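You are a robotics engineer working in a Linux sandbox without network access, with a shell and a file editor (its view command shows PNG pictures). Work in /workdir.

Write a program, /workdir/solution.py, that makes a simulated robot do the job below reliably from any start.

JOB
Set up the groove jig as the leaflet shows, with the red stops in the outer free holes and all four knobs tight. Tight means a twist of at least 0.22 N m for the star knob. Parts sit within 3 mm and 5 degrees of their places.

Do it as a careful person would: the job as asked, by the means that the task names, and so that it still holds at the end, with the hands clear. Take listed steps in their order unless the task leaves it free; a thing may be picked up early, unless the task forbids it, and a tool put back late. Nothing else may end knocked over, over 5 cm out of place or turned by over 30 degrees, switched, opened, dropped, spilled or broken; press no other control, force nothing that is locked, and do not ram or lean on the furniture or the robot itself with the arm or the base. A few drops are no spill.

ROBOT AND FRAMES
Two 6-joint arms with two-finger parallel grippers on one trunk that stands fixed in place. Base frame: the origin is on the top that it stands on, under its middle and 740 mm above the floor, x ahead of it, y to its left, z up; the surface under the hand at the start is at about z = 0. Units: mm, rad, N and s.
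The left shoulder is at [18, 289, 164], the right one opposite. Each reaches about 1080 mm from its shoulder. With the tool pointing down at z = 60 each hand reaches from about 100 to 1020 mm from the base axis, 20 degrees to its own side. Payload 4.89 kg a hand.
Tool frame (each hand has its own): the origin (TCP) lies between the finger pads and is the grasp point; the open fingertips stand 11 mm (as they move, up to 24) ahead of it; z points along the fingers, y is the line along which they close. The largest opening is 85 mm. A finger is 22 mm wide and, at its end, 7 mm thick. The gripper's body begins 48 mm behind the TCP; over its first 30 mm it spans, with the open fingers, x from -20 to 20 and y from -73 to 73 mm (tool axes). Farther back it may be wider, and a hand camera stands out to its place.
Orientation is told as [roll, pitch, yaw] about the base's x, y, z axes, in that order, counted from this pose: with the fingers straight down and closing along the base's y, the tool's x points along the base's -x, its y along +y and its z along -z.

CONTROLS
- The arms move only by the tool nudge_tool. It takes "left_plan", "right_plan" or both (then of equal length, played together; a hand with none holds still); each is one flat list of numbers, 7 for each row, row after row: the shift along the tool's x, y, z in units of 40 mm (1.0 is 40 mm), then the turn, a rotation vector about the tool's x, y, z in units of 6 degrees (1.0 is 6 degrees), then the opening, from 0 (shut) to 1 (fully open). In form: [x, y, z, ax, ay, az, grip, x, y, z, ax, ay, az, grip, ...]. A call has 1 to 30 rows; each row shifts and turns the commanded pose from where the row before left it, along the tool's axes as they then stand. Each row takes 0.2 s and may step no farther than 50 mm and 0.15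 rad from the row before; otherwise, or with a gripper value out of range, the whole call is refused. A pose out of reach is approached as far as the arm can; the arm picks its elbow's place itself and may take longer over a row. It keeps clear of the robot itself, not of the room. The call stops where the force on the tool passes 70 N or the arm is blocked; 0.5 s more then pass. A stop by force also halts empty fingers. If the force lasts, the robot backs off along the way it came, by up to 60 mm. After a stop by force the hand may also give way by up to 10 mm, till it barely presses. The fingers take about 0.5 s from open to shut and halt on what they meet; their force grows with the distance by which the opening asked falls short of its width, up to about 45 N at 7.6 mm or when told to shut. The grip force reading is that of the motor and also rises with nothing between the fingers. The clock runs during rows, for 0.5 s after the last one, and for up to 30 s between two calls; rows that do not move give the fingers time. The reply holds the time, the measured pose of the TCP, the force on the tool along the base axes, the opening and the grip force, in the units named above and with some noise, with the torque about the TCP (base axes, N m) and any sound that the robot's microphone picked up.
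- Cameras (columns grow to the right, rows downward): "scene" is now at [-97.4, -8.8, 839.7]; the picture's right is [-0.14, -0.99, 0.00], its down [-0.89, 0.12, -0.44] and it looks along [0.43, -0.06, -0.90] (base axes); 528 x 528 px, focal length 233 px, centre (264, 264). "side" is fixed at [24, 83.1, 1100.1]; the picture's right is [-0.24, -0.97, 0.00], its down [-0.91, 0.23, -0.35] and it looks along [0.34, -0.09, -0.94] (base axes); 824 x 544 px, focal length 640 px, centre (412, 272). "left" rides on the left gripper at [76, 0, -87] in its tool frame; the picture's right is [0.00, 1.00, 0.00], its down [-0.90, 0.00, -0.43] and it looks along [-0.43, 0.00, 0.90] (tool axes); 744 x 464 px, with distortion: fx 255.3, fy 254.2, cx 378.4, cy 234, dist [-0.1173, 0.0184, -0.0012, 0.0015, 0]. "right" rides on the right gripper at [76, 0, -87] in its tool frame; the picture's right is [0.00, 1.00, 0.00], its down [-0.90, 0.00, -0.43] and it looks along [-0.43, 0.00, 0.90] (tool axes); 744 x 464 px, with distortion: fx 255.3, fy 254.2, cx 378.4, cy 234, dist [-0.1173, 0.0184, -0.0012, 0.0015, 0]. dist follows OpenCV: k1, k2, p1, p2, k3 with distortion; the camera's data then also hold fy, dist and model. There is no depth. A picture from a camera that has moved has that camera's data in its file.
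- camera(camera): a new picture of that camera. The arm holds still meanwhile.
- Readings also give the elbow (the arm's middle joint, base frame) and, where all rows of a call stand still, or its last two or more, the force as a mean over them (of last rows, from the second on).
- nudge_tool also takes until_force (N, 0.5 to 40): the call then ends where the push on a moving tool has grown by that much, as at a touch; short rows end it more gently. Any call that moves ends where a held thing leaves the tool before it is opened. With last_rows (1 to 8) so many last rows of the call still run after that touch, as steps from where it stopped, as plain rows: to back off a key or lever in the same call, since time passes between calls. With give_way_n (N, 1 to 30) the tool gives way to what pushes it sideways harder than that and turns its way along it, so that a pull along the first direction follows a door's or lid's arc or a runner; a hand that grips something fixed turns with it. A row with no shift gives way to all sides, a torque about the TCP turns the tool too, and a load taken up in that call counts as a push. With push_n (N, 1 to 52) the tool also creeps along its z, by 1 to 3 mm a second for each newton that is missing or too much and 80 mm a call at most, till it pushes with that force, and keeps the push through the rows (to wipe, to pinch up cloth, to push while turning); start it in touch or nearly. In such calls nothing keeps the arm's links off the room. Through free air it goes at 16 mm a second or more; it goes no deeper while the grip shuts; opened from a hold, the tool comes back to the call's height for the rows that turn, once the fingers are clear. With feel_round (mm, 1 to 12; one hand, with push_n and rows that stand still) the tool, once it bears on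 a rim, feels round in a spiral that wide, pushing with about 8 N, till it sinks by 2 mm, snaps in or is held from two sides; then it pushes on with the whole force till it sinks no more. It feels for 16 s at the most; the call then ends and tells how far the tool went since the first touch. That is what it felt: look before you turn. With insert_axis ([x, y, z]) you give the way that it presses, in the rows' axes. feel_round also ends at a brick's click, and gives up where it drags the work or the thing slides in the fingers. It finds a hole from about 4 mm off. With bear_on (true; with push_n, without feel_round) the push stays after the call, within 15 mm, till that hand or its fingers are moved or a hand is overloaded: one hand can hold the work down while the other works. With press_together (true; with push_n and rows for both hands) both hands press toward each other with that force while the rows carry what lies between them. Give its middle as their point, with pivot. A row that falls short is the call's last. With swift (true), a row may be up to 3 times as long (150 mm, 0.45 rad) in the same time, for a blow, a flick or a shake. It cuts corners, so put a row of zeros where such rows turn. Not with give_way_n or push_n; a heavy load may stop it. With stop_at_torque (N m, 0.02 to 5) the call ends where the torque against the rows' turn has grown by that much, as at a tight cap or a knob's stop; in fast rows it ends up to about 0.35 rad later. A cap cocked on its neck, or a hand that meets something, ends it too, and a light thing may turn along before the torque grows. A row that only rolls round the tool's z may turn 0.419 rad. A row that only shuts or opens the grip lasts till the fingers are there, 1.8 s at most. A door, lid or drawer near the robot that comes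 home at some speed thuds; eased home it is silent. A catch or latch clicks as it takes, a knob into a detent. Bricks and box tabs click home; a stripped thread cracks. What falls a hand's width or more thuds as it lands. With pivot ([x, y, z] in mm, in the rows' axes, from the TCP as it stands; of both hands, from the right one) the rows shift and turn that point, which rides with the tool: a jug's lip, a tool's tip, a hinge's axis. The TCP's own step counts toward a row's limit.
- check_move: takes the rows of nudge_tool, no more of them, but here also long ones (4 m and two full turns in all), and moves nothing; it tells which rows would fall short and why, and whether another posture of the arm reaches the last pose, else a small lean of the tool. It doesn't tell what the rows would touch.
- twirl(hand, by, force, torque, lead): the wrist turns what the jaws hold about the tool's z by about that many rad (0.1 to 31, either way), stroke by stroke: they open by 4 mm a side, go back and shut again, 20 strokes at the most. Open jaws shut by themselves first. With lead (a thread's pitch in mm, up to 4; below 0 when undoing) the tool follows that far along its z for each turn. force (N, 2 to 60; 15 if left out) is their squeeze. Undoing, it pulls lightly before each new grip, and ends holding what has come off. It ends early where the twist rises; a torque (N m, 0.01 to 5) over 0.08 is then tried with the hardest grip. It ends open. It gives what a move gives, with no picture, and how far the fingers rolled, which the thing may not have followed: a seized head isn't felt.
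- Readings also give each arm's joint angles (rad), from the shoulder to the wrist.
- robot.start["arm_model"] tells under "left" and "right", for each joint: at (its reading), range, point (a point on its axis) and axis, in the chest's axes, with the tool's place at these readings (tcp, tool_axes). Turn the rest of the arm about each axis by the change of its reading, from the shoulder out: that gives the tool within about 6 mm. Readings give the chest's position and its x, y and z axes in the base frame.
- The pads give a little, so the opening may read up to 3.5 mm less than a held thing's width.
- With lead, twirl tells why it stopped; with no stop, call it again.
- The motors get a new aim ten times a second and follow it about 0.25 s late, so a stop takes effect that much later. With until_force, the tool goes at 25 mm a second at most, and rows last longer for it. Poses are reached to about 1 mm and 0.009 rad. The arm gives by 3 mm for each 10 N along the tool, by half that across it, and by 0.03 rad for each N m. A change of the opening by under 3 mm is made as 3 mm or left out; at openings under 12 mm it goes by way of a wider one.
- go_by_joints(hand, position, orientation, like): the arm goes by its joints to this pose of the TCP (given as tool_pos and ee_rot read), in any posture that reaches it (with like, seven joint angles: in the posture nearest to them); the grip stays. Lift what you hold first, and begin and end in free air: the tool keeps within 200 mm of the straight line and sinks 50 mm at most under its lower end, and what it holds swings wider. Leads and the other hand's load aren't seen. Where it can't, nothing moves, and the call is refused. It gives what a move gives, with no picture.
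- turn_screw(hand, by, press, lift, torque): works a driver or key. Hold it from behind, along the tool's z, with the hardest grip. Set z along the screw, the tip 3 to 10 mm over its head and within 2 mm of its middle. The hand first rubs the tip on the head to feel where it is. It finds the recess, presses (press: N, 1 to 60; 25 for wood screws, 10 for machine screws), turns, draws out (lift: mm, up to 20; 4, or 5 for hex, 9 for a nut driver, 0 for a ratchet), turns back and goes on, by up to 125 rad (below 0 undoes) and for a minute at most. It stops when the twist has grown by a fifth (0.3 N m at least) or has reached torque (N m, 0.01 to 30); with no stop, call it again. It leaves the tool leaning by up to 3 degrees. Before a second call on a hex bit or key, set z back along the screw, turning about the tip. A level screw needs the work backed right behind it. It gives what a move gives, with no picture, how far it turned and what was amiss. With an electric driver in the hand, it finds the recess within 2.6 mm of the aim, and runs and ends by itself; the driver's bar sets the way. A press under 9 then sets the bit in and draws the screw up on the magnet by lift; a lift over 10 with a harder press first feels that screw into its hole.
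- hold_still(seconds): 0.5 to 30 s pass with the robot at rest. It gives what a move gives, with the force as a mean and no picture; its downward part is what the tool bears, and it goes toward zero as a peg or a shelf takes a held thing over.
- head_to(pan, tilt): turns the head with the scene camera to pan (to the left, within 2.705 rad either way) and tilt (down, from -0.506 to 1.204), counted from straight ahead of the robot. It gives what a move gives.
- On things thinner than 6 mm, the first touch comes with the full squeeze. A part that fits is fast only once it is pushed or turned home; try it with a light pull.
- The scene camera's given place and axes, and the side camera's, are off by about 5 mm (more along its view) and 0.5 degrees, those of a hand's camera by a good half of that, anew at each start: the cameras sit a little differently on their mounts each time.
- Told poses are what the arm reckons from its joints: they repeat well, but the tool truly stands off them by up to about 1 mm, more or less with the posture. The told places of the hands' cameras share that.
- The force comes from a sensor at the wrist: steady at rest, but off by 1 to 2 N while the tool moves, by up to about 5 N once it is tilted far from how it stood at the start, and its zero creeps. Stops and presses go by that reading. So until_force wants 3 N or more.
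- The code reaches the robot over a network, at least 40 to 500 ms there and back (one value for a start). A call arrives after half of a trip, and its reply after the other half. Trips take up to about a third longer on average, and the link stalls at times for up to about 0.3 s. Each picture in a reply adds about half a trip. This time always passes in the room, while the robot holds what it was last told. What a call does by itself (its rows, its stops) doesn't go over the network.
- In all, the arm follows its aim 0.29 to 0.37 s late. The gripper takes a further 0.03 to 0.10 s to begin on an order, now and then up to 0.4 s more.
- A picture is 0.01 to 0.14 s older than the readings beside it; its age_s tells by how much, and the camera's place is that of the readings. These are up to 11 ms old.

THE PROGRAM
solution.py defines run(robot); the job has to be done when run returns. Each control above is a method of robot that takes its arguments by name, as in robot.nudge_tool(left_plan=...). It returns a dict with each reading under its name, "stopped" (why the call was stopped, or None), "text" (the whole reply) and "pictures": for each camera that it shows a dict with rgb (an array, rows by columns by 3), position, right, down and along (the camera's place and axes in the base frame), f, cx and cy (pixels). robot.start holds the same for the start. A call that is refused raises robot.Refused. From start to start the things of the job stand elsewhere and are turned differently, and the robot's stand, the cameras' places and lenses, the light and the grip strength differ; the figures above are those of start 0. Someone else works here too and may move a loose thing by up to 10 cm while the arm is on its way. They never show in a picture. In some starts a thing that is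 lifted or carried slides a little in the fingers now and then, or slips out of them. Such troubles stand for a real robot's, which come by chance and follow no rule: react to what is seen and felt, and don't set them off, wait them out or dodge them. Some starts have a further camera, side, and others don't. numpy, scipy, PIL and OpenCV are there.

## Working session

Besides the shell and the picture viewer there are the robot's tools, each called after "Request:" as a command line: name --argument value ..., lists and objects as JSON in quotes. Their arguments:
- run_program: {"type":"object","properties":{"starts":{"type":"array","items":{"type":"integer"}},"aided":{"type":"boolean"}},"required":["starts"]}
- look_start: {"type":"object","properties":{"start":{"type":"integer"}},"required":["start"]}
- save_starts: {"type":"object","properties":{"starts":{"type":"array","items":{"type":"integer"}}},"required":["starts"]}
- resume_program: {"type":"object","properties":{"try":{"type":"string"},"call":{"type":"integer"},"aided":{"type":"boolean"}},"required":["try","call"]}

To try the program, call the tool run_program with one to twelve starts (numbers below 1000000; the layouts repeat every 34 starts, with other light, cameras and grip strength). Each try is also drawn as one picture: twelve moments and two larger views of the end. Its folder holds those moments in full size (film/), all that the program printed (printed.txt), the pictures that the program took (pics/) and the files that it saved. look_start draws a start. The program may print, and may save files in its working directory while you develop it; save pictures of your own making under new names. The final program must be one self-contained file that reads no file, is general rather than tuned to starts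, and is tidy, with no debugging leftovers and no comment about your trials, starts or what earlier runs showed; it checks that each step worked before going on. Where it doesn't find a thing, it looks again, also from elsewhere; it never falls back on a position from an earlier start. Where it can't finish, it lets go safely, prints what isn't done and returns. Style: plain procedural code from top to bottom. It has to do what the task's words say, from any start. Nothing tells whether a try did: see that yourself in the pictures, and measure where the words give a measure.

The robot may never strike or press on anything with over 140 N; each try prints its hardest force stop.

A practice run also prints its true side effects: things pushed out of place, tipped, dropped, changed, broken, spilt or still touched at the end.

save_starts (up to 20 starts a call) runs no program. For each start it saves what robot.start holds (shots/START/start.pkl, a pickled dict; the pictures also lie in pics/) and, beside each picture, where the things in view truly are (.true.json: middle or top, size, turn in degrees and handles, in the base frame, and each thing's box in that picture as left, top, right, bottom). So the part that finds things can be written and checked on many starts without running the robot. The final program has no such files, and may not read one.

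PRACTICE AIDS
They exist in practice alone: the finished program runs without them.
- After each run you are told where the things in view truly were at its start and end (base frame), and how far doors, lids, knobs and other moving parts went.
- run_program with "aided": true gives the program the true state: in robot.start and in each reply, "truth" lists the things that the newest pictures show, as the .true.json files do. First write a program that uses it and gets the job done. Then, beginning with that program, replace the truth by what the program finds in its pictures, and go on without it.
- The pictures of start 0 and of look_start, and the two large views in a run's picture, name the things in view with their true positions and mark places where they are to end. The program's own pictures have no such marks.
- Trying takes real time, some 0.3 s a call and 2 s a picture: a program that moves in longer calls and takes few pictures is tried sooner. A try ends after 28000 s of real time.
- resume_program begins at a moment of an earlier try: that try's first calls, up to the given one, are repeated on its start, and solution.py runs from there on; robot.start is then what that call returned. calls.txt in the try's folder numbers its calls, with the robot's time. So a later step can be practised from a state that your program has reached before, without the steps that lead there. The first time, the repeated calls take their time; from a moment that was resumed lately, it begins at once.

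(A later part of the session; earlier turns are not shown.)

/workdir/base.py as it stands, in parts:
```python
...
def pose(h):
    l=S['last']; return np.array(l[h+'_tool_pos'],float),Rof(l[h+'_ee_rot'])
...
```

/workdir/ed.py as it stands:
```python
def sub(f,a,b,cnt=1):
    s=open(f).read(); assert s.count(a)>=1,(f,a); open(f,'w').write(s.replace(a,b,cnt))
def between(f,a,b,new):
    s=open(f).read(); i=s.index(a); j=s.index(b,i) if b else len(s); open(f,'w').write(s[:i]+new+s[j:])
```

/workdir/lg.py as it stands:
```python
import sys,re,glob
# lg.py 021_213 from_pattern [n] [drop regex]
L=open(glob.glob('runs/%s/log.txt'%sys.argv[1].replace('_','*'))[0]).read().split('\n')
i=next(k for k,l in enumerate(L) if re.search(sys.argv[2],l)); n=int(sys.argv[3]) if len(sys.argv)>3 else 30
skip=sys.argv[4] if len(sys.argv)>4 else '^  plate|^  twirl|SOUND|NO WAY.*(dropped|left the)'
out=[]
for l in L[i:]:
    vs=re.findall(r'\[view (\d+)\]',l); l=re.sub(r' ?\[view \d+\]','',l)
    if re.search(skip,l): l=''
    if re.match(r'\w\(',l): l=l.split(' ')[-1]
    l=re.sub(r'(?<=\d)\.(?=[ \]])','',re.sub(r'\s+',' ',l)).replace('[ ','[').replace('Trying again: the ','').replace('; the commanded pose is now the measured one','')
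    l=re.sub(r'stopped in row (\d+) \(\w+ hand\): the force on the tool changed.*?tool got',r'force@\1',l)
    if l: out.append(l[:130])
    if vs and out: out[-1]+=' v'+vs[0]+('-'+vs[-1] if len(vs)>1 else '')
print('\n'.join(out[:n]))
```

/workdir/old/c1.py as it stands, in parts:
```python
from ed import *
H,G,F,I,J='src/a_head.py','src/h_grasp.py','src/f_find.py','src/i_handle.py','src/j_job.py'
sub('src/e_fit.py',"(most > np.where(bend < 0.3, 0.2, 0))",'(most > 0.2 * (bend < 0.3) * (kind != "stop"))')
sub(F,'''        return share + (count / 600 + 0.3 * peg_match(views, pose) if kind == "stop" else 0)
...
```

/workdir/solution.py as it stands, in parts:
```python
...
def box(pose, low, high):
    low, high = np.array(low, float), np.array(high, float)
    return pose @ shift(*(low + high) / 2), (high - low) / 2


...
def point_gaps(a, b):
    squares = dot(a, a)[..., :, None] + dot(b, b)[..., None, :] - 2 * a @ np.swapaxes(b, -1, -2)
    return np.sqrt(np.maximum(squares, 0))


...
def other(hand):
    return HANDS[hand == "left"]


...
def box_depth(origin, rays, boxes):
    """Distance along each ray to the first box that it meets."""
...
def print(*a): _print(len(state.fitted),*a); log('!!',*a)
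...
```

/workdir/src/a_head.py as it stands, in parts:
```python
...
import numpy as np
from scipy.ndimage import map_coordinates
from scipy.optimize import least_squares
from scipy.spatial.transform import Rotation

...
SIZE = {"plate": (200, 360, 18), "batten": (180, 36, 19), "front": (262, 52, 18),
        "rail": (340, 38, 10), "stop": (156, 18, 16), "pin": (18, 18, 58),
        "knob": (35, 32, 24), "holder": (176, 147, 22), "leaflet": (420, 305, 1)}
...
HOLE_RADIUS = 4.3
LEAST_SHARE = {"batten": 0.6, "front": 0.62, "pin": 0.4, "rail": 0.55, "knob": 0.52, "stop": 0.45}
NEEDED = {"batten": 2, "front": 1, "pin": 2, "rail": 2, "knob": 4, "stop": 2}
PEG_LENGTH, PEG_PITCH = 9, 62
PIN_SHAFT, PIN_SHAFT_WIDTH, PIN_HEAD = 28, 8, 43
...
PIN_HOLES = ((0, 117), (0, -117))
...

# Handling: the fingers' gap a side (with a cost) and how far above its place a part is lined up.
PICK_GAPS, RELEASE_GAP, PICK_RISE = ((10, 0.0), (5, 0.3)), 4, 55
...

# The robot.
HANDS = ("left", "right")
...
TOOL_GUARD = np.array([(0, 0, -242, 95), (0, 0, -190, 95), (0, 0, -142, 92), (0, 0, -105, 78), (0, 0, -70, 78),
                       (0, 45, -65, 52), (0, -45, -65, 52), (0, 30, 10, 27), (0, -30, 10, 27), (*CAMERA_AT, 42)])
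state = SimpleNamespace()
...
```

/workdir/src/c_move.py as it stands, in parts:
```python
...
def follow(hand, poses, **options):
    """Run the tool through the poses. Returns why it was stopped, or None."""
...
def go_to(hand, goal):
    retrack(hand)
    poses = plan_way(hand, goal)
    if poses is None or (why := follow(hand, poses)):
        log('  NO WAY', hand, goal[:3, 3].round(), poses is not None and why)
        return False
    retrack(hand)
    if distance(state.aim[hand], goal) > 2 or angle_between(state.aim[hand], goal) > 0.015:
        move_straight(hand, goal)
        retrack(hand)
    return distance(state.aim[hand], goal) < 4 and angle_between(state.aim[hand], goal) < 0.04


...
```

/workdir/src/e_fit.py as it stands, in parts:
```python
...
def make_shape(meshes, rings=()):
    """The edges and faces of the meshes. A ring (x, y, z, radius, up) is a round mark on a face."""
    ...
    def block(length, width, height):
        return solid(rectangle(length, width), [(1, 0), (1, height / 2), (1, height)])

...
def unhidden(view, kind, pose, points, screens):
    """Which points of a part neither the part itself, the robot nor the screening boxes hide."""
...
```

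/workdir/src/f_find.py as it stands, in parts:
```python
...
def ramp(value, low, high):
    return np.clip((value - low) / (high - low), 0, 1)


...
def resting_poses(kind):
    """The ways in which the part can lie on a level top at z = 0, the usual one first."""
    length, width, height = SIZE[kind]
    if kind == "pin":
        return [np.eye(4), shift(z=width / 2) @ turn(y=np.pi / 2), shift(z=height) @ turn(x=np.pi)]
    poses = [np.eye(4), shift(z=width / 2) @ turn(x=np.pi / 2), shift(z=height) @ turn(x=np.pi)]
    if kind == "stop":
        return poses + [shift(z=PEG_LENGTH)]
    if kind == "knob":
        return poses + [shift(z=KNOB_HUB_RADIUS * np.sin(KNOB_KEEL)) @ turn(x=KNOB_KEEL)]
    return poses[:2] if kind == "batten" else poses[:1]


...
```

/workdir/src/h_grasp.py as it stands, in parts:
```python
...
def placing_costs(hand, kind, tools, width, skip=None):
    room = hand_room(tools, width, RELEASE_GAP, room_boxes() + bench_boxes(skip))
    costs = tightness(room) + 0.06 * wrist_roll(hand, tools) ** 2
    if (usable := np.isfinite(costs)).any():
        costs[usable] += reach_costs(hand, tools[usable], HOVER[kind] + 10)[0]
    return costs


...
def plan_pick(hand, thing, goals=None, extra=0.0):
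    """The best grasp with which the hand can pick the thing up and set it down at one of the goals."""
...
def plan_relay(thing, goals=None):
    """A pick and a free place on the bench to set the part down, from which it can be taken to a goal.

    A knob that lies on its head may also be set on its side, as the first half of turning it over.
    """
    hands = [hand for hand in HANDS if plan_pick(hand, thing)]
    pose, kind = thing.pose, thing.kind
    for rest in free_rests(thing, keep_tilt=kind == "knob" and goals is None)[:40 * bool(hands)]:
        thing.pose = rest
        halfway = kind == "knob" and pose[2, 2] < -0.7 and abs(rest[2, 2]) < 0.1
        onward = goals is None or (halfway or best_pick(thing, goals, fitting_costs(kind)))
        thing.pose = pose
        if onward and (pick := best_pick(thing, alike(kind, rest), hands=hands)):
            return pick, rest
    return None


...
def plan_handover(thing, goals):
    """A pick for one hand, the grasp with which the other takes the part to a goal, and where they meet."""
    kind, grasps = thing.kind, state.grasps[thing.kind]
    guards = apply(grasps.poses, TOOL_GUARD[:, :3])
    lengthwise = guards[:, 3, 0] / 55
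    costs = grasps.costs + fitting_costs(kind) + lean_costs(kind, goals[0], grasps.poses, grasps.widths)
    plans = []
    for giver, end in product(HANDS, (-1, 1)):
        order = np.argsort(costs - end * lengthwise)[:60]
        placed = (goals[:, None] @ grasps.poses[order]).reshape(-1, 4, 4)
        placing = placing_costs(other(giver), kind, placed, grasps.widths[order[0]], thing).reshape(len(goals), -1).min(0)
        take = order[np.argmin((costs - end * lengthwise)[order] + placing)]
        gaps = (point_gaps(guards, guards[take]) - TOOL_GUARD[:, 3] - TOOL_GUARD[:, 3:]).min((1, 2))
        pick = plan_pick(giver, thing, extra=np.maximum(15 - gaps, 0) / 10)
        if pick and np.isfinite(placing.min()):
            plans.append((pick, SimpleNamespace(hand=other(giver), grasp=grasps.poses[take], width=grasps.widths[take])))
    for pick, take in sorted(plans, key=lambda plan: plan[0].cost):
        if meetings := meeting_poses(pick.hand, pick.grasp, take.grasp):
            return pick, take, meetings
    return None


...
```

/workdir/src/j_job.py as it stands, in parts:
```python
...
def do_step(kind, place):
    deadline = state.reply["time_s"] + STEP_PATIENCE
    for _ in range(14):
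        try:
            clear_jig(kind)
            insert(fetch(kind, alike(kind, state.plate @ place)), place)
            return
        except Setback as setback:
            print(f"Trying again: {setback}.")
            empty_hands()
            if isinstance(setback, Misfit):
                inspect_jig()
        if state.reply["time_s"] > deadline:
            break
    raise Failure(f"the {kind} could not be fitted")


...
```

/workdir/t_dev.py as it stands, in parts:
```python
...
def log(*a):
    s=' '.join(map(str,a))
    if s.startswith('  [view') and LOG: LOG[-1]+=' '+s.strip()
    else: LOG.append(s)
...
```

```bash
cd /workdir && ls runs | tail -3 && python3 lg.py 031_398 "^#" 50
```

```text
030_start404
030_start406
031_start398
# 1264 knob t=2957 real=1
SEARCH knob 36 v0-3
 next [410 144 46] 154.2 v4-5
 next [250 -256 10] 128.1 v6-7
 next [650 -456 10] 98.8 v8-9
 next [210 -456 10] 81.4 v10-11
 next [250 344 10] 71.9 v12-13
 next [10 64 10] 51.0 v14-15
 next [650 504 10] 43.6 v16-17
 next [130 544 10] 35.4 v18-19
 next [10 -336 10] 29.2
 next [10 -496 10] 27.9
 next [330 184 57] 26.8 v20-21
 next [450 -136 57] 22.2 v22-25
k(509,-104,24|-0.97|0.57)
SEARCH knob 36 v26-29
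k(509,-102,15|0.40|0.58) v30-31
pick knob right [498 -98 10] 0.64 [1.5 -5.9 19.5] 1.151 tilt 1.17 cost 3.99
!! knob does not lie as it was thought to.
SEARCH knob 36 v32-35
k(509,-104,24|-0.59|0.62) v36-37
pick knob left [499 -104 31] 0.66 [0.1 -0 -1 ] 0.032 tilt 0.21 cost 1.82
 grasp 31.9 [-0.2 0.4 1 ] [-0.8, -0.1, 3.8] v38
 held 0.89 0.89 [0.25 -0.21 0.2 ] [-0 0.005 -0 ]
 put down [393.3 -238.9 22.9] False
SEARCH knob 36 v39-42
k(398,-259,12|-1.00|0.81) v43-44
pick knob right [398 -259 24] 0.88 [0.1 -0.5 0 ] 0.01 tilt 0.52 cost 5.15
 grasp 31.9 [0.3 0.4 -0.3] [0.2, 0.8, 1.1] v45
 held 0.76 0.76 [-1.05 0.02 0.31] [-0 -0.001 -0 ]
 put down [354.4 -328.5 16.2] True v46-47
pick knob right [358 -317 16] 0.93 [9.6 -3 0.1] 0.524 tilt 0.85 cost 4.29
!! knob does not lie as it was thought to. v48-49
pick knob right [368 -320 16] 0.91 [-0.1 -0 -0 ] 0.012 tilt 0.7 cost 5.11
 grasp 35.6 [0.4 0.3 -0.6] [-0.6, 1.7, 0.7] v50
 held 0.8 0.8 [-0.18 0.01 -0.48] [0 -0.001 -0.001]
 put down [341.4 -320.1 11.8] True v51-52
pick knob right [341 -320 0] 0.9 [-0.1 -0.4 -0 ] 0.005 tilt 0.0 cost 0.0
 grasp 31.9 [0.2 0.3 0.6] [-0.7, 0.3, 1.3] v53
 held 0.85 0.85 [-0.48 -0.02 0.38] [-0 -0.007 -0 ] v54
 held 0.85 0.85 [0.1 -0.02 0.44] [0 0 -0.001]
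 stud stopped in row 11 (r [0.4 0.2 7 ] [-0.2 0.6 1 -0.02 -0.07 0 ]
 sides [-8 12.2 -0.7] [-0.8 -1.3 1.8] v55-56
 seated 0.84 83 [0.12 -0.18 0.02] [0.2 0.2] False
# 1520 stop t=3801 real=1041 v57-58
pick stop right [547 -286 22] 0.89 [-0.2 0.1 -0 ] 0.001 tilt 0.0 cost 0.39
 grasp 18.0 [0.1 0.1 0.9] [-1.3, 0.5, 0.6] v59
 held 0.9 0.9 [0.31 -0.06 0.24] [0 -0.015 0.001]
 holes [79, 77] [[-0.2, -0.2], [-0.5, -0.6]] v60
 held 0.92 0.92 [-0.16 0.11 0.04] [-0 -0.007 -0 ]
```

View /workdir/runs/031_start398/film.png

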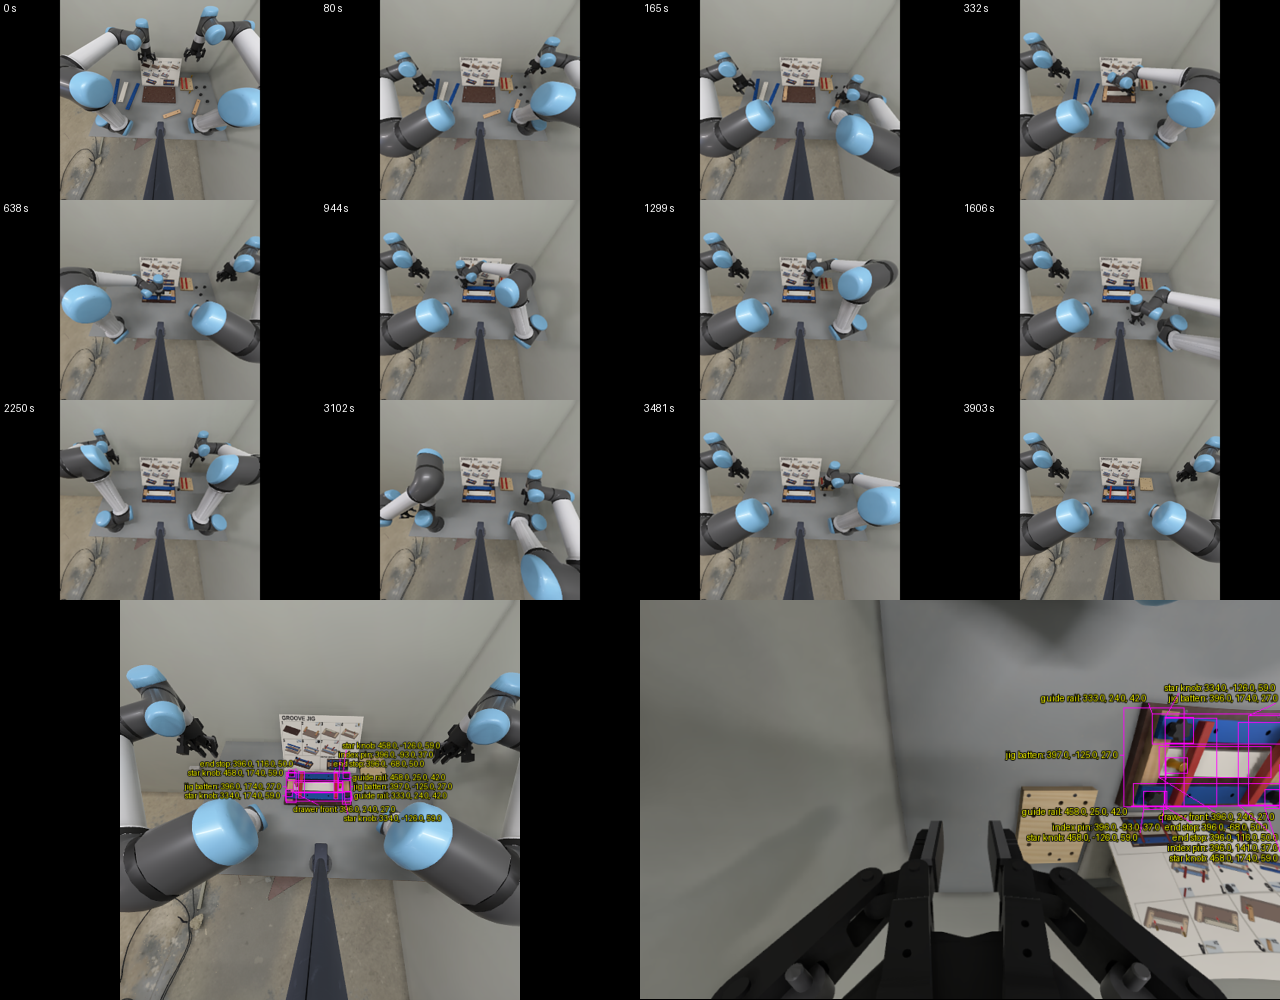

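```bash
cd /workdir && cat > fin.py <<'E'
# builds the final solution.py from src/ without the development lines, and lints it
import glob,re,ast,builtins
s=''.join(open(f).read() for f in sorted(glob.glob('/workdir/src/*.py')))
s=''.join(l for l in s.splitlines(True) if not re.match(r'\s*(log\(|dev_torque\(|d = in_hand @)',l))
open('/workdir/solution.py','w').write(s); T=ast.parse(s)
for i,l in enumerate(s.split('\n')):
    if len(l)>120 or l!=l.rstrip(): print('LONG',i+1,l)
loads=[n.id for n in ast.walk(T) if isinstance(n,ast.Name) and isinstance(n.ctx,ast.Load)]; top=set()
for n in T.body:
    if isinstance(n,(ast.FunctionDef,ast.ClassDef)): top.add(n.name)
    elif isinstance(n,(ast.Import,ast.ImportFrom)): top|={a.asname or a.name for a in n.names}
    else: top|={x.id for x in ast.walk(n) if isinstance(x,ast.Name) and isinstance(x.ctx,ast.Store)}
print('unused:',sorted(top-set(loads)))
for f in T.body:
    if isinstance(f,ast.FunctionDef):
        st={x.id for x in ast.walk(f) if isinstance(x,ast.Name) and isinstance(x.ctx,ast.Store)}|{x.arg for x in ast.walk(f) if isinstance(x,ast.arg)}|{x.name for x in ast.walk(f) if isinstance(x,(ast.FunctionDef,ast.ExceptHandler)) and x is not f and x.name}
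        ld={x.id for x in ast.walk(f) if isinstance(x,ast.Name) and isinstance(x.ctx,ast.Load)}
        if st-ld-{'_'}: print('unused in',f.name,st-ld-{'_'})
        if ld-st-top-set(dir(builtins)): print('UNDEFINED in',f.name,ld-st-top-set(dir(builtins)))
print(len(s.split('\n')),'lines')
E
python3 fin.py
```

```text
LONG 29 PIN_HEAD_PROFILE = ((9, 28), (9, 31.5), (7.4, 36), (7.2, 39), (7.2, 42), (7.3, 45), (7.8, 48), (8.8, 52), (8.8, 56), (7.5, 58))
LONG 775     shapes["plate"] = make_shape([block(*SIZE["plate"])], [(x, y, SIZE["plate"][2], HOLE_RADIUS, 1) for x, y in PIN_HOLES])
LONG 1133         pegs = [box_depth(eye, rays, [box(pose, (x - r, -r, -PEG_LENGTH), (x + r, r, 0)) for x in (-PEG_PITCH, PEG_PITCH)])
LONG 1151         steel = ramp(np.ptp(colour[:, 3:6].mean(1), axis=1), 0.3, 0.15) * ramp(np.ptp(colour[..., 1], axis=1), 0.08, 0.25)
LONG 1177     values = np.c_[state.random.normal(size=(count, 3)) * (1.5, 1.5, 0), Rotation.random(count, state.random).as_rotvec()]
LONG 1421     lowest = centre[2, 3] - np.abs(centre[2, :3]) @ half if kind != "pin" or pose[2, 2] < 0.7 else pose[2, 3] + PIN_SHAFT
LONG 1612         placing = placing_costs(other(giver), kind, placed, grasps.widths[order[0]], thing).reshape(len(goals), -1).min(0)
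LONG 1617             plans.append((pick, SimpleNamespace(hand=other(giver), grasp=grasps.poses[take], width=grasps.widths[take])))
unused: ['least_squares', 'map_coordinates', 'run']
unused in go_to {'why'}
unused in resting_poses {'length'}
2230 lines
```

```bash
cd /workdir && cat > /tmp/p.py <<'E'
from ed import *
f='src/a_head.py'
sub(f,'''from scipy.ndimage import map_coordinates
from scipy.optimize import least_squares
''','')
sub(f,'''(7.3, 45), (7.8, 48), (8.8, 52), (8.8, 56), (7.5, 58))''','''(7.3, 45), (7.8, 48),
                    (8.8, 52), (8.8, 56), (7.5, 58))  # radius and height''')
sub(f,'''LEAST_SHARE = {"batten": 0.6, "front": 0.62, "pin": 0.4, "rail": 0.55, "knob": 0.52, "stop": 0.45}
''','')
between(f,'# Handling: the fingers','# The robot.','''# Seeing: the share of a part's edges that a picture has to show for a find to count.
LEAST_SHARE = {"batten": 0.6, "front": 0.62, "pin": 0.4, "rail": 0.55, "knob": 0.52, "stop": 0.45}

# Handling.
PICK_GAPS = ((10, 0.0), (5, 0.3))  # the fingers' gap a side, and what it costs
RELEASE_GAP, PICK_RISE = 4, 55
DRAG_LENGTHS = (30, 55, 85, 130, 190, 260)
ENTRY = {"batten": 39, "front": 19, "pin": 28, "rail": 20, "knob": 10, "stop": 9}  # from first contact to the seat
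HOVER = {kind: height + 7 for kind, height in ENTRY.items()}
AIM_SHIFTS = (0, 0, 2.5, -2.5, 5, -5)  # one for each attempt to fit a held part
STEP_PATIENCE = 3000  # s
THREAD_PITCH = 1.25
KNOB_TORQUE = 0.38  # N m

''')
sub('src/i_handle.py','NEARER','AIM_SHIFTS',9)
sub('src/c_move.py','''    if poses is None or (why := follow(hand, poses)):
        log('  NO WAY', hand, goal[:3, 3].round(), poses is not None and why)''','''    if poses is None or follow(hand, poses):
        log('  NO WAY', hand, goal[:3, 3].round(), poses is not None and (state.reply["stopped"] or "fell short"))''')
sub('src/e_fit.py','''    shapes["plate"] = make_shape([block(*SIZE["plate"])], [(x, y, SIZE["plate"][2], HOLE_RADIUS, 1) for x, y in PIN_HOLES])''','''    shapes["plate"] = make_shape([block(*SIZE["plate"])],
                                 [(x, y, SIZE["plate"][2], HOLE_RADIUS, 1) for x, y in PIN_HOLES])''')
f='src/f_find.py'
sub(f,'''        pegs = [box_depth(eye, rays, [box(pose, (x - r, -r, -PEG_LENGTH), (x + r, r, 0)) for x in (-PEG_PITCH, PEG_PITCH)])
                for r in (2.5, 4)]''','''        pegs = [box_depth(eye, rays, [box(pose, (x - r, -r, -PEG_LENGTH), (x + r, r, 0))
                                      for x in (-PEG_PITCH, PEG_PITCH)]) for r in (2.5, 4)]''')
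sub(f,'''        steel = ramp(np.ptp(colour[:, 3:6].mean(1), axis=1), 0.3, 0.15) * ramp(np.ptp(colour[..., 1], axis=1), 0.08, 0.25)
        votes += list(steel[unhidden(view, "pin", pose, points, screens)] - 0.5)''','''        grey = ramp(np.ptp(colour[:, 3:6].mean(1), axis=1), 0.3, 0.15)
        striped = ramp(np.ptp(colour[..., 1], axis=1), 0.08, 0.25)
        votes += list((grey * striped)[unhidden(view, "pin", pose, points, screens)] - 0.5)''')
sub(f,'''    values = np.c_[state.random.normal(size=(count, 3)) * (1.5, 1.5, 0), Rotation.random(count, state.random).as_rotvec()]
''','''    spins = Rotation.from_quat(state.random.normal(size=(count, 4))).as_rotvec()
    values = np.c_[state.random.normal(size=(count, 3)) * (1.5, 1.5, 0), spins]
''')
sub(f,'''the usual one first."""
    length, width, height = SIZE[kind]''','''the usual one first."""
    _, width, height = SIZE[kind]''')
f='src/h_grasp.py'
sub(f,'''    lowest = centre[2, 3] - np.abs(centre[2, :3]) @ half if kind != "pin" or pose[2, 2] < 0.7 else pose[2, 3] + PIN_SHAFT
''','''    standing = kind == "pin" and pose[2, 2] >= 0.7
    lowest = pose[2, 3] + PIN_SHAFT if standing else centre[2, 3] - np.abs(centre[2, :3]) @ half
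''')
between(f,'''        placing = placing_costs(other(giver), kind, placed''','''    for pick, take in sorted(plans''','''        placing = placing_costs(other(giver), kind, placed, grasps.widths[order[0]], thing).reshape(len(goals), -1)
        best = order[np.argmin((costs - end * lengthwise)[order] + placing.min(0))]
        take = SimpleNamespace(hand=other(giver), grasp=grasps.poses[best], width=grasps.widths[best])
        gaps = (point_gaps(guards, guards[best]) - TOOL_GUARD[:, 3] - TOOL_GUARD[:, 3:]).min((1, 2))
        pick = plan_pick(giver, thing, extra=np.maximum(15 - gaps, 0) / 10)
        if pick and np.isfinite(placing.min()):
            plans.append((pick, take))
''')
sub(f,'''    A knob that lies on its head may also be set on its side, as the first half of turning it over.
''','''    A knob that lies on its head may also be set on its side, as the first half of turning it over.
    Without goals any free place will do.
''')
f='src/j_job.py'
sub(f,'except Setback as setback:','except (Setback, state.robot.Refused) as setback:')
E
python3 /tmp/p.py && python3 fin.py && cp solution.py old/final_v1.py && ./mk.sh t_dev.py && python3 sim.py 2 4 7 && python3 fin.py
```

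```text
unused: ['run']
2239 lines
2 bR0.6/10 relay(pR2.6/20>257,-178;0s) pL4.6/40 rL1.0/10 kL1.4 kL1.5 relay(kR1.7/30>357,-428;1s) kL2.7 relay(kR2.5/40>350,-429;2s) kL2.7 stop:NO[467. 147.   9.] 27
4 fL0.8/10 relay(kR0.3/10>460,-595;1s) stop:NO[ 520. -235.    8.] 25
7 fL1.0/10 relay(kR1.1/30>289,-245;3s) relay(kR0.8/20>452,-442;2s) 17
unused: ['run']
2239 lines
```

Request:
run_program --starts '[408,409,410,411,412,413,414,415,416,417,418,419]'

```text
start 408: the program ran to its end; ended at 1579 s after 574 calls; force stops 0; side effects: none; picture: runs/032_start408/film.png
truly, at the start (base frame, mm): drawer front middle [439.0, 369.0, 9.0], turned -169.0 degrees; jig batten middle [202.0, -264.0, 10.0], turned -81.0 degrees; guide rail middle [269.0, 199.0, 5.0], turned -7.0 degrees; end stop middle [496.0, -286.0, 26.0], turned -90.0 degrees; index pin middle [463.0, 35.0, 29.0], turned -97.0 degrees; jig batten middle [281.0, -331.0, 10.0], turned -90.0 degrees; guide rail middle [410.0, 274.0, 5.0], turned -1.0 degrees; end stop middle [496.0, -336.0, 26.0], turned -90.0 degrees; index pin middle [424.0, -562.0, 29.0], turned -120.0 degrees; star knob middle [448.0, -461.0, 12.0], turned 70.0 degrees; star knob middle [333.0, -455.0, 12.0], turned 162.0 degrees; star knob middle [210.0, -522.0, 12.0], turned -120.0 degrees; star knob middle [276.0, -408.0, 12.0], turned -87.0 degrees; leaflet middle [583.0, -26.0, 133.0], turned -90.0 degrees
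truly, at the end (base frame, mm): drawer front middle [347.0, -26.0, 27.0], turned 90.0 degrees; jig batten middle [345.0, -176.0, 27.0], turned -90.0 degrees; guide rail middle [283.0, -25.0, 42.0], turned -90.0 degrees; end stop middle [346.0, -117.0, 50.0], turned -90.0 degrees; index pin middle [346.0, 91.0, 37.0], turned -100.0 degrees; jig batten middle [347.0, 125.0, 27.0], turned -90.0 degrees; guide rail middle [407.0, -25.0, 42.0], turned -90.0 degrees; end stop middle [345.0, 67.0, 50.0], turned -90.0 degrees; index pin middle [346.0, -143.0, 37.0], turned -33.0 degrees; star knob middle [284.0, 124.0, 59.0], turned 127.0 degrees; star knob middle [408.0, 124.0, 59.0], turned -141.0 degrees; star knob middle [284.0, -176.0, 59.0], turned -52.0 degrees; star knob middle [408.0, -176.0, 59.0], turned 139.0 degrees
Trying again: the front slipped out of the left hand.
Trying again: the left hand got no grip on the rail.
Trying again: the rail does not lie as it was thought to.
Trying again: the rail slipped out of the left hand.
The jig is set up, with all four knobs tight.

start 409: the program ran to its end; ended at 1423 s after 460 calls; force stops 0; side effects: none; picture: runs/032_start409/film.png
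truly, at the start (base frame, mm): drawer front middle [491.0, 447.0, 9.0], turned -167.0 degrees; jig batten middle [222.0, -323.0, 10.0], turned -90.0 degrees; guide rail middle [377.0, 176.0, 5.0], turned 0.0 degrees; end stop middle [546.0, -336.0, 26.0], turned -90.0 degrees; index pin middle [192.0, -379.0, 29.0], turned -133.0 degrees; jig batten middle [335.0, -409.0, 10.0], turned -78.0 degrees; guide rail middle [275.0, 256.0, 5.0], turned -1.0 degrees; end stop middle [546.0, -386.0, 26.0], turned -90.0 degrees; index pin middle [456.0, -509.0, 29.0], turned 78.0 degrees; star knob middle [658.0, -494.0, 12.0], turned -39.0 degrees; star knob middle [588.0, -510.0, 12.0], turned 14.0 degrees; star knob middle [405.0, -493.0, 12.0], turned -65.0 degrees; star knob middle [293.0, -622.0, 12.0], turned 33.0 degrees; leaflet middle [633.0, -76.0, 133.0], turned -90.0 degrees
truly, at the end (base frame, mm): drawer front middle [396.0, -76.0, 27.0], turned 90.0 degrees; jig batten middle [397.0, -227.0, 27.0], turned -90.0 degrees; guide rail middle [457.0, -75.0, 42.0], turned -90.0 degrees; end stop middle [395.0, -167.0, 50.0], turned -90.0 degrees; index pin middle [396.0, -193.0, 37.0], turned 5.0 degrees; jig batten middle [397.0, 74.0, 27.0], turned -90.0 degrees; guide rail middle [333.0, -75.0, 42.0], turned -90.0 degrees; end stop middle [396.0, 16.0, 50.0], turned -90.0 degrees; index pin middle [396.0, 41.0, 37.0], turned 144.0 degrees; star knob middle [458.0, 74.0, 59.0], turned 3.0 degrees; star knob middle [458.0, -226.0, 59.0], turned 39.0 degrees; star knob middle [334.0, -226.0, 59.0], turned -60.0 degrees; star knob middle [334.0, 74.0, 59.0], turned -6.0 degrees
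The jig is set up, with all four knobs tight.

start 410: the program ran to its end; ended at 1539 s after 614 calls; force stops 0; side effects: none; picture: runs/032_start410/film.png
truly, at the start (base frame, mm): drawer front middle [365.0, 508.0, 9.0], turned -1.0 degrees; jig batten middle [217.0, -157.0, 10.0], turned -94.0 degrees; guide rail middle [300.0, 298.0, 5.0], turned -5.0 degrees; end stop middle [470.0, 150.0, 9.0], turned -134.0 degrees; index pin middle [187.0, -344.0, 9.0], turned 102.0 degrees; jig batten middle [272.0, -235.0, 10.0], turned -92.0 degrees; guide rail middle [401.0, 390.0, 5.0], turned -2.0 degrees; end stop middle [463.0, -179.0, 26.0], turned -73.0 degrees; index pin middle [352.0, -375.0, 29.0], turned 150.0 degrees; star knob middle [272.0, -330.0, 12.0], turned -178.0 degrees; star knob middle [300.0, -398.0, 12.0], turned 63.0 degrees; star knob middle [392.0, -487.0, 12.0], turned -156.0 degrees; star knob middle [204.0, -447.0, 12.0], turned -135.0 degrees; leaflet middle [583.0, 74.0, 133.0], turned -90.0 degrees
truly, at the end (base frame, mm): drawer front middle [346.0, 74.0, 27.0], turned -90.0 degrees; jig batten middle [345.0, 224.0, 27.0], turned -90.0 degrees; guide rail middle [283.0, 75.0, 42.0], turned -90.0 degrees; end stop middle [345.0, -17.0, 50.0], turned 90.0 degrees; index pin middle [346.0, -43.0, 37.0], turned 38.0 degrees; jig batten middle [347.0, -76.0, 27.0], turned -90.0 degrees; guide rail middle [407.0, 74.0, 42.0], turned -90.0 degrees; end stop middle [345.0, 166.0, 50.0], turned -90.0 degrees; index pin middle [346.0, 191.0, 37.0], turned -127.0 degrees; star knob middle [284.0, 224.0, 59.0], turned -143.0 degrees; star knob middle [408.0, 224.0, 59.0], turned 91.0 degrees; star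 knob middle [284.0, -76.0, 59.0], turned 147.0 degrees; star knob middle [408.0, -76.0, 59.0], turned -113.0 degrees
Trying again: the batten does not lie as it was thought to.
Trying again: the batten slipped out of the right hand.
The jig is set up, with all four knobs tight.

start 411: the program ran to its end; ended at 1524 s after 526 calls; force stops 0; side effects: none; picture: runs/032_start411/film.png
truly, at the start (base frame, mm): drawer front middle [413.0, 514.0, 9.0], turned -23.0 degrees; jig batten middle [148.0, 52.0, 10.0], turned 28.0 degrees; guide rail middle [293.0, 292.0, 5.0], turned 7.0 degrees; end stop middle [496.0, -186.0, 26.0], turned -90.0 degrees; index pin middle [362.0, -134.0, 29.0], turned -71.0 degrees; jig batten middle [123.0, -166.0, 10.0], turned -101.0 degrees; guide rail middle [331.0, 391.0, 5.0], turned 176.0 degrees; end stop middle [496.0, -236.0, 26.0], turned -90.0 degrees; index pin middle [634.0, -228.0, 29.0], turned -134.0 degrees; star knob middle [259.0, -267.0, 12.0], turned -36.0 degrees; star knob middle [532.0, -387.0, 12.0], turned 36.0 degrees; star knob middle [162.0, -284.0, 12.0], turned -60.0 degrees; star knob middle [517.0, -479.0, 12.0], turned -12.0 degrees; leaflet middle [580.0, 63.0, 133.0], turned -91.0 degrees
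truly, at the end (base frame, mm): drawer front middle [346.0, 74.0, 27.0], turned -90.0 degrees; jig batten middle [347.0, 223.0, 27.0], turned 90.0 degrees; guide rail middle [283.0, 73.0, 42.0], turned -90.0 degrees; end stop middle [346.0, -19.0, 50.0], turned -90.0 degrees; index pin middle [346.0, 191.0, 37.0], turned -37.0 degrees; jig batten middle [346.0, -77.0, 27.0], turned -90.0 degrees; guide rail middle [407.0, 73.0, 42.0], turned 90.0 degrees; end stop middle [345.0, 165.0, 50.0], turned -90.0 degrees; index pin middle [346.0, -43.0, 37.0], turned -130.0 degrees; star knob middle [408.0, 224.0, 59.0], turned -25.0 degrees; star knob middle [284.0, -76.0, 59.0], turned -80.0 degrees; star knob middle [284.0, 224.0, 59.0], turned -84.0 degrees; star knob middle [408.0, -76.0, 59.0], turned -21.0 degrees
The jig is set up, with all four knobs tight.

start 412: the program ran to its end; ended at 1390 s after 502 calls; force stops 0; side effects: none; picture: runs/032_start412/film.png
truly, at the start (base frame, mm): drawer front middle [278.0, 338.0, 9.0], turned -12.0 degrees; jig batten middle [321.0, -309.0, 10.0], turned 80.0 degrees; guide rail middle [332.0, 160.0, 5.0], turned 0.0 degrees; end stop middle [520.0, -235.0, 13.0], turned 179.0 degrees; index pin middle [343.0, -519.0, 29.0], turned -53.0 degrees; jig batten middle [275.0, -590.0, 10.0], turned 93.0 degrees; guide rail middle [412.0, 234.0, 5.0], turned -5.0 degrees; end stop middle [546.0, -386.0, 26.0], turned -90.0 degrees; index pin middle [412.0, -381.0, 29.0], turned -51.0 degrees; star knob middle [318.0, -455.0, 12.0], turned 50.0 degrees; star knob middle [385.0, -453.0, 12.0], turned -60.0 degrees; star knob middle [688.0, -530.0, 12.0], turned -138.0 degrees; star knob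 middle [490.0, -618.0, 12.0], turned -1.0 degrees; leaflet middle [629.0, -76.0, 133.0], turned -90.0 degrees
truly, at the end (base frame, mm): drawer front middle [396.0, -77.0, 27.0], turned 90.0 degrees; jig batten middle [397.0, 74.0, 27.0], turned 90.0 degrees; guide rail middle [333.0, -76.0, 42.0], turned -90.0 degrees; end stop middle [395.0, -168.0, 50.0], turned 90.0 degrees; index pin middle [396.0, -193.0, 37.0], turned -2.0 degrees; jig batten middle [396.0, -226.0, 27.0], turned 90.0 degrees; guide rail middle [457.0, -75.0, 42.0], turned -90.0 degrees; end stop middle [395.0, 16.0, 50.0], turned -90.0 degrees; index pin middle [396.0, 41.0, 37.0], turned 2.0 degrees; star knob middle [458.0, -226.0, 59.0], turned -107.0 degrees; star knob middle [458.0, 74.0, 59.0], turned 5.0 degrees; star knob middle [334.0, 74.0, 59.0], turned -142.0 degrees; star knob middle [334.0, -226.0, 59.0], turned 36.0 degrees
The jig is set up, with all four knobs tight.

start 413: the program ran to its end; ended at 1471 s after 505 calls; force stops 0; side effects: none; picture: runs/032_start413/film.png
truly, at the start (base frame, mm): drawer front middle [271.0, 506.0, 9.0], turned -43.0 degrees; jig batten middle [171.0, -69.0, 10.0], turned 176.0 degrees; guide rail middle [318.0, 277.0, 5.0], turned 1.0 degrees; end stop middle [496.0, -236.0, 26.0], turned -90.0 degrees; index pin middle [627.0, -241.0, 29.0], turned -22.0 degrees; jig batten middle [224.0, -375.0, 10.0], turned 18.0 degrees; guide rail middle [312.0, 347.0, 5.0], turned -177.0 degrees; end stop middle [496.0, -286.0, 26.0], turned -90.0 degrees; index pin middle [326.0, -373.0, 29.0], turned -29.0 degrees; star knob middle [384.0, -411.0, 12.0], turned -80.0 degrees; star knob middle [401.0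, -493.0, 12.0], turned 6.0 degrees; star knob middle [482.0, -398.0, 12.0], turned -166.0 degrees; star knob middle [473.0, -495.0, 12.0], turned 92.0 degrees; leaflet middle [571.0, 24.0, 133.0], turned -87.0 degrees
truly, at the end (base frame, mm): drawer front middle [346.0, 24.0, 27.0], turned 90.0 degrees; jig batten middle [346.0, 173.0, 27.0], turned 90.0 degrees; guide rail middle [408.0, 24.0, 42.0], turned -90.0 degrees; end stop middle [346.0, -68.0, 50.0], turned -90.0 degrees; index pin middle [346.0, -93.0, 37.0], turned -30.0 degrees; jig batten middle [345.0, -126.0, 27.0], turned 90.0 degrees; guide rail middle [284.0, 24.0, 42.0], turned 90.0 degrees; end stop middle [346.0, 115.0, 50.0], turned -90.0 degrees; index pin middle [346.0, 141.0, 37.0], turned 51.0 degrees; star knob middle [408.0, 174.0, 59.0], turned -25.0 degrees; star knob middle [284.0, -126.0, 59.0], turned -157.0 degrees; star knob middle [284.0, 174.0, 59.0], turned -115.0 degrees; star knob middle [408.0, -126.0, 59.0], turned 157.0 degrees
The jig is set up, with all four knobs tight.

start 414: the program ran to its end; ended at 1701 s after 651 calls; force stops 0; side effects: none; picture: runs/032_start414/film.png
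truly, at the start (base frame, mm): drawer front middle [396.0, 397.0, 9.0], turned -4.0 degrees; jig batten middle [181.0, -75.0, 10.0], turned -142.0 degrees; guide rail middle [368.0, 545.0, 5.0], turned 16.0 degrees; end stop middle [546.0, -236.0, 26.0], turned -90.0 degrees; index pin middle [240.0, -513.0, 29.0], turned -30.0 degrees; jig batten middle [390.0, -400.0, 10.0], turned 0.0 degrees; guide rail middle [263.0, 267.0, 5.0], turned 169.0 degrees; end stop middle [546.0, -286.0, 26.0], turned -90.0 degrees; index pin middle [281.0, -298.0, 29.0], turned -175.0 degrees; star knob middle [221.0, -287.0, 12.0], turned -80.0 degrees; star knob middle [321.0, -496.0, 12.0], turned -74.0 degrees; star knob middle [608.0, -408.0, 12.0], turned 86.0 degrees; star knob middle [223.0, -409.0, 12.0], turned 105.0 degrees; leaflet middle [611.0, 69.0, 133.0], turned -91.0 degrees
truly, at the end (base frame, mm): drawer front middle [397.0, 23.0, 27.0], turned -90.0 degrees; jig batten middle [395.0, -127.0, 27.0], turned 90.0 degrees; guide rail middle [457.0, 23.0, 42.0], turned -90.0 degrees; end stop middle [395.0, 115.0, 50.0], turned -90.0 degrees; index pin middle [396.0, -93.0, 37.0], turned 34.0 degrees; jig batten middle [396.0, 174.0, 27.0], turned 90.0 degrees; guide rail middle [333.0, 24.0, 42.0], turned 90.0 degrees; end stop middle [395.0, -69.0, 50.0], turned 90.0 degrees; index pin middle [396.0, 141.0, 37.0], turned -127.0 degrees; star knob middle [334.0, -126.0, 59.0], turned -86.0 degrees; star knob middle [458.0, 174.0, 59.0], turned -23.0 degrees; star knob middle [334.0, 174.0, 59.0], turned 110.0 degrees; star knob middle [458.0, -126.0, 59.0], turned 68.0 degrees
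Trying again: the batten slipped out of the right hand.
Trying again: the knob has slid in the fingers.
Trying again: the knob has slid in the fingers.
Trying again: the knob does not lie as it was thought to.
Trying again: the stop slipped out of the right hand.
The jig is set up, with all four knobs tight.

start 415: the program ran to its end; ended at 1620 s after 529 calls; force stops 0; side effects: none; picture: runs/032_start415/film.png
truly, at the start (base frame, mm): drawer front middle [272.0, 500.0, 9.0], turned -145.0 degrees; jig batten middle [234.0, -107.0, 10.0], turned -154.0 degrees; guide rail middle [301.0, 259.0, 5.0], turned 10.0 degrees; end stop middle [546.0, -236.0, 26.0], turned -90.0 degrees; index pin middle [312.0, -506.0, 29.0], turned -21.0 degrees; jig batten middle [328.0, -354.0, 10.0], turned -19.0 degrees; guide rail middle [386.0, 338.0, 5.0], turned 0.0 degrees; end stop middle [546.0, -286.0, 26.0], turned -90.0 degrees; index pin middle [416.0, -226.0, 29.0], turned 167.0 degrees; star knob middle [188.0, -332.0, 12.0], turned -126.0 degrees; star knob middle [420.0, -411.0, 12.0], turned 164.0 degrees; star knob middle [492.0, -521.0, 12.0], turned -78.0 degrees; star knob middle [649.0, -409.0, 12.0], turned 54.0 degrees; leaflet middle [628.0, 30.0, 133.0], turned -89.0 degrees
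truly, at the end (base frame, mm): drawer front middle [397.0, 23.0, 27.0], turned 90.0 degrees; jig batten middle [397.0, 175.0, 27.0], turned 90.0 degrees; guide rail middle [333.0, 25.0, 42.0], turned -90.0 degrees; end stop middle [396.0, -68.0, 50.0], turned -90.0 degrees; index pin middle [396.0, -93.0, 37.0], turned 58.0 degrees; jig batten middle [396.0, -126.0, 27.0], turned -90.0 degrees; guide rail middle [457.0, 24.0, 42.0], turned -90.0 degrees; end stop middle [395.0, 116.0, 50.0], turned -90.0 degrees; index pin middle [396.0, 141.0, 37.0], turned -165.0 degrees; star knob middle [334.0, -126.0, 59.0], turned -113.0 degrees; star knob middle [458.0, 174.0, 59.0], turned -142.0 degrees; star knob middle [458.0, -126.0, 59.0], turned -25.0 degrees; star knob middle [334.0, 174.0, 59.0], turned 97.0 degrees
Trying again: the left hand got no grip on the rail.
Trying again: the rail does not lie as it was thought to.
The jig is set up, with all four knobs tight.

start 416: the program ran to its end; ended at 1551 s after 530 calls; force stops 0; side effects: none; picture: runs/032_start416/film.png
truly, at the start (base frame, mm): drawer front middle [375.0, 405.0, 9.0], turned -81.0 degrees; jig batten middle [164.0, -238.0, 10.0], turned -107.0 degrees; guide rail middle [318.0, 139.0, 5.0], turned 7.0 degrees; end stop middle [546.0, -336.0, 26.0], turned -90.0 degrees; index pin middle [294.0, -539.0, 29.0], turned -101.0 degrees; jig batten middle [342.0, -364.0, 10.0], turned 100.0 degrees; guide rail middle [472.0, 229.0, 5.0], turned -2.0 degrees; end stop middle [490.0, -538.0, 13.0], turned -155.0 degrees; index pin middle [700.0, -355.0, 29.0], turned 29.0 degrees; star knob middle [203.0, -599.0, 12.0], turned 99.0 degrees; star knob middle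 [238.0, -475.0, 12.0], turned -125.0 degrees; star knob middle [400.0, -627.0, 12.0], turned 13.0 degrees; star knob middle [339.0, -449.0, 12.0], turned -2.0 degrees; leaflet middle [628.0, -57.0, 133.0], turned -89.0 degrees
truly, at the end (base frame, mm): drawer front middle [396.0, -76.0, 27.0], turned 90.0 degrees; jig batten middle [397.0, -226.0, 27.0], turned 90.0 degrees; guide rail middle [333.0, -77.0, 42.0], turned -90.0 degrees; end stop middle [395.0, 15.0, 50.0], turned -90.0 degrees; index pin middle [396.0, 41.0, 37.0], turned 8.0 degrees; jig batten middle [397.0, 74.0, 27.0], turned 90.0 degrees; guide rail middle [457.0, -77.0, 42.0], turned -90.0 degrees; end stop middle [396.0, -169.0, 50.0], turned -90.0 degrees; index pin middle [396.0, -193.0, 37.0], turned 27.0 degrees; star knob middle [458.0, -226.0, 59.0], turned 157.0 degrees; star knob middle [334.0, -226.0, 59.0], turned -114.0 degrees; star knob middle [334.0, 74.0, 59.0], turned 89.0 degrees; star knob middle [458.0, 74.0, 59.0], turned 65.0 degrees
The jig is set up, with all four knobs tight.

start 417: the program ran to its end; ended at 1374 s after 497 calls; force stops 0; side effects: none; picture: runs/032_start417/film.png
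truly, at the start (base frame, mm): drawer front middle [536.0, 447.0, 9.0], turned 4.0 degrees; jig batten middle [315.0, -193.0, 10.0], turned -99.0 degrees; guide rail middle [331.0, 254.0, 5.0], turned 0.0 degrees; end stop middle [546.0, -236.0, 26.0], turned -90.0 degrees; index pin middle [349.0, -288.0, 29.0], turned 61.0 degrees; jig batten middle [195.0, 67.0, 10.0], turned -23.0 degrees; guide rail middle [323.0, 346.0, 5.0], turned 3.0 degrees; end stop middle [546.0, -286.0, 26.0], turned -90.0 degrees; index pin middle [489.0, -171.0, 29.0], turned -132.0 degrees; star knob middle [602.0, -417.0, 12.0], turned -43.0 degrees; star knob middle [414.0, -389.0, 12.0], turned -117.0 degrees; star knob middle [371.0, -455.0, 12.0], turned -122.0 degrees; star knob middle [284.0, -493.0, 12.0], turned 28.0 degrees; leaflet middle [618.0, 27.0, 133.0], turned -91.0 degrees
truly, at the end (base frame, mm): drawer front middle [396.0, 24.0, 27.0], turned -90.0 degrees; jig batten middle [396.0, -125.0, 27.0], turned -90.0 degrees; guide rail middle [457.0, 25.0, 42.0], turned -90.0 degrees; end stop middle [395.0, -67.0, 50.0], turned -90.0 degrees; index pin middle [396.0, 141.0, 37.0], turned 120.0 degrees; jig batten middle [396.0, 174.0, 27.0], turned 90.0 degrees; guide rail middle [333.0, 25.0, 42.0], turned -90.0 degrees; end stop middle [395.0, 117.0, 50.0], turned -90.0 degrees; index pin middle [396.0, -93.0, 37.0], turned -98.0 degrees; star knob middle [458.0, -126.0, 59.0], turned -24.0 degrees; star knob middle [458.0, 174.0, 59.0], turned -86.0 degrees; star knob middle [334.0, 174.0, 59.0], turned -83.0 degrees; star knob middle [334.0, -126.0, 59.0], turned 27.0 degrees
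The jig is set up, with all four knobs tight.

start 418: the program ran to its end; ended at 1633 s after 535 calls; force stops 0; side effects: none; picture: runs/032_start418/film.png
truly, at the start (base frame, mm): drawer front middle [363.0, 471.0, 9.0], turned -168.0 degrees; jig batten middle [137.0, 5.0, 10.0], turned 46.0 degrees; guide rail middle [289.0, 253.0, 5.0], turned 10.0 degrees; end stop middle [546.0, -236.0, 26.0], turned -90.0 degrees; index pin middle [306.0, -434.0, 29.0], turned -64.0 degrees; jig batten middle [230.0, -246.0, 10.0], turned -157.0 degrees; guide rail middle [463.0, 357.0, 5.0], turned -5.0 degrees; end stop middle [546.0, -286.0, 26.0], turned -90.0 degrees; index pin middle [341.0, -551.0, 29.0], turned -140.0 degrees; star knob middle [320.0, -349.0, 12.0], turned -98.0 degrees; star knob middle [396.0, -484.0, 12.0], turned -99.0 degrees; star knob middle [697.0, -353.0, 12.0], turned -41.0 degrees; star knob middle [495.0, -473.0, 12.0], turned 57.0 degrees; leaflet middle [626.0, 32.0, 133.0], turned -90.0 degrees
truly, at the end (base frame, mm): drawer front middle [396.0, 24.0, 27.0], turned 90.0 degrees; jig batten middle [396.0, 174.0, 27.0], turned -90.0 degrees; guide rail middle [333.0, 24.0, 42.0], turned -90.0 degrees; end stop middle [395.0, -69.0, 50.0], turned -90.0 degrees; index pin middle [396.0, 141.0, 37.0], turned 19.0 degrees; jig batten middle [396.0, -126.0, 27.0], turned 90.0 degrees; guide rail middle [457.0, 24.0, 42.0], turned -90.0 degrees; end stop middle [395.0, 115.0, 50.0], turned -90.0 degrees; index pin middle [396.0, -93.0, 37.0], turned -33.0 degrees; star knob middle [458.0, 174.0, 59.0], turned 165.0 degrees; star knob middle [334.0, -126.0, 59.0], turned -129.0 degrees; star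 knob middle [334.0, 174.0, 59.0], turned 178.0 degrees; star knob middle [458.0, -126.0, 59.0], turned 66.0 degrees
Trying again: the left hand got no grip on the front.
Trying again: the front does not lie as it was thought to.
The jig is set up, with all four knobs tight.

start 419: the program ran to its end; ended at 1481 s after 521 calls; force stops 0; side effects: none; picture: runs/032_start419/film.png
truly, at the start (base frame, mm): drawer front middle [420.0, 516.0, 9.0], turned 9.0 degrees; jig batten middle [300.0, -144.0, 10.0], turned -103.0 degrees; guide rail middle [379.0, 326.0, 5.0], turned 2.0 degrees; end stop middle [546.0, -186.0, 26.0], turned -90.0 degrees; index pin middle [333.0, -316.0, 29.0], turned 136.0 degrees; jig batten middle [312.0, -237.0, 10.0], turned -91.0 degrees; guide rail middle [406.0, 397.0, 5.0], turned 0.0 degrees; end stop middle [546.0, -236.0, 26.0], turned -90.0 degrees; index pin middle [402.0, -304.0, 29.0], turned 149.0 degrees; star knob middle [337.0, -391.0, 12.0], turned -9.0 degrees; star knob middle [196.0, -338.0, 12.0], turned 133.0 degrees; star knob middle [663.0, -381.0, 12.0], turned 60.0 degrees; star knob middle [516.0, -404.0, 12.0], turned 72.0 degrees; leaflet middle [600.0, 52.0, 133.0], turned -88.0 degrees
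truly, at the end (base frame, mm): drawer front middle [396.0, 74.0, 27.0], turned -90.0 degrees; jig batten middle [395.0, -76.0, 27.0], turned -90.0 degrees; guide rail middle [457.0, 73.0, 42.0], turned -90.0 degrees; end stop middle [396.0, -19.0, 50.0], turned -90.0 degrees; index pin middle [396.0, 191.0, 37.0], turned -153.0 degrees; jig batten middle [397.0, 224.0, 27.0], turned -90.0 degrees; guide rail middle [333.0, 74.0, 42.0], turned -90.0 degrees; end stop middle [396.0, 165.0, 50.0], turned -90.0 degrees; index pin middle [396.0, -43.0, 37.0], turned -164.0 degrees; star knob middle [458.0, 224.0, 59.0], turned 37.0 degrees; star knob middle [458.0, -76.0, 59.0], turned 128.0 degrees; star knob middle [334.0, 224.0, 59.0], turned 127.0 degrees; star knob middle [334.0, -76.0, 59.0], turned 97.0 degrees
Trying again: the right hand got no grip on the knob.
Trying again: the knob does not lie as it was thought to.
The jig is set up, with all four knobs tight.
```

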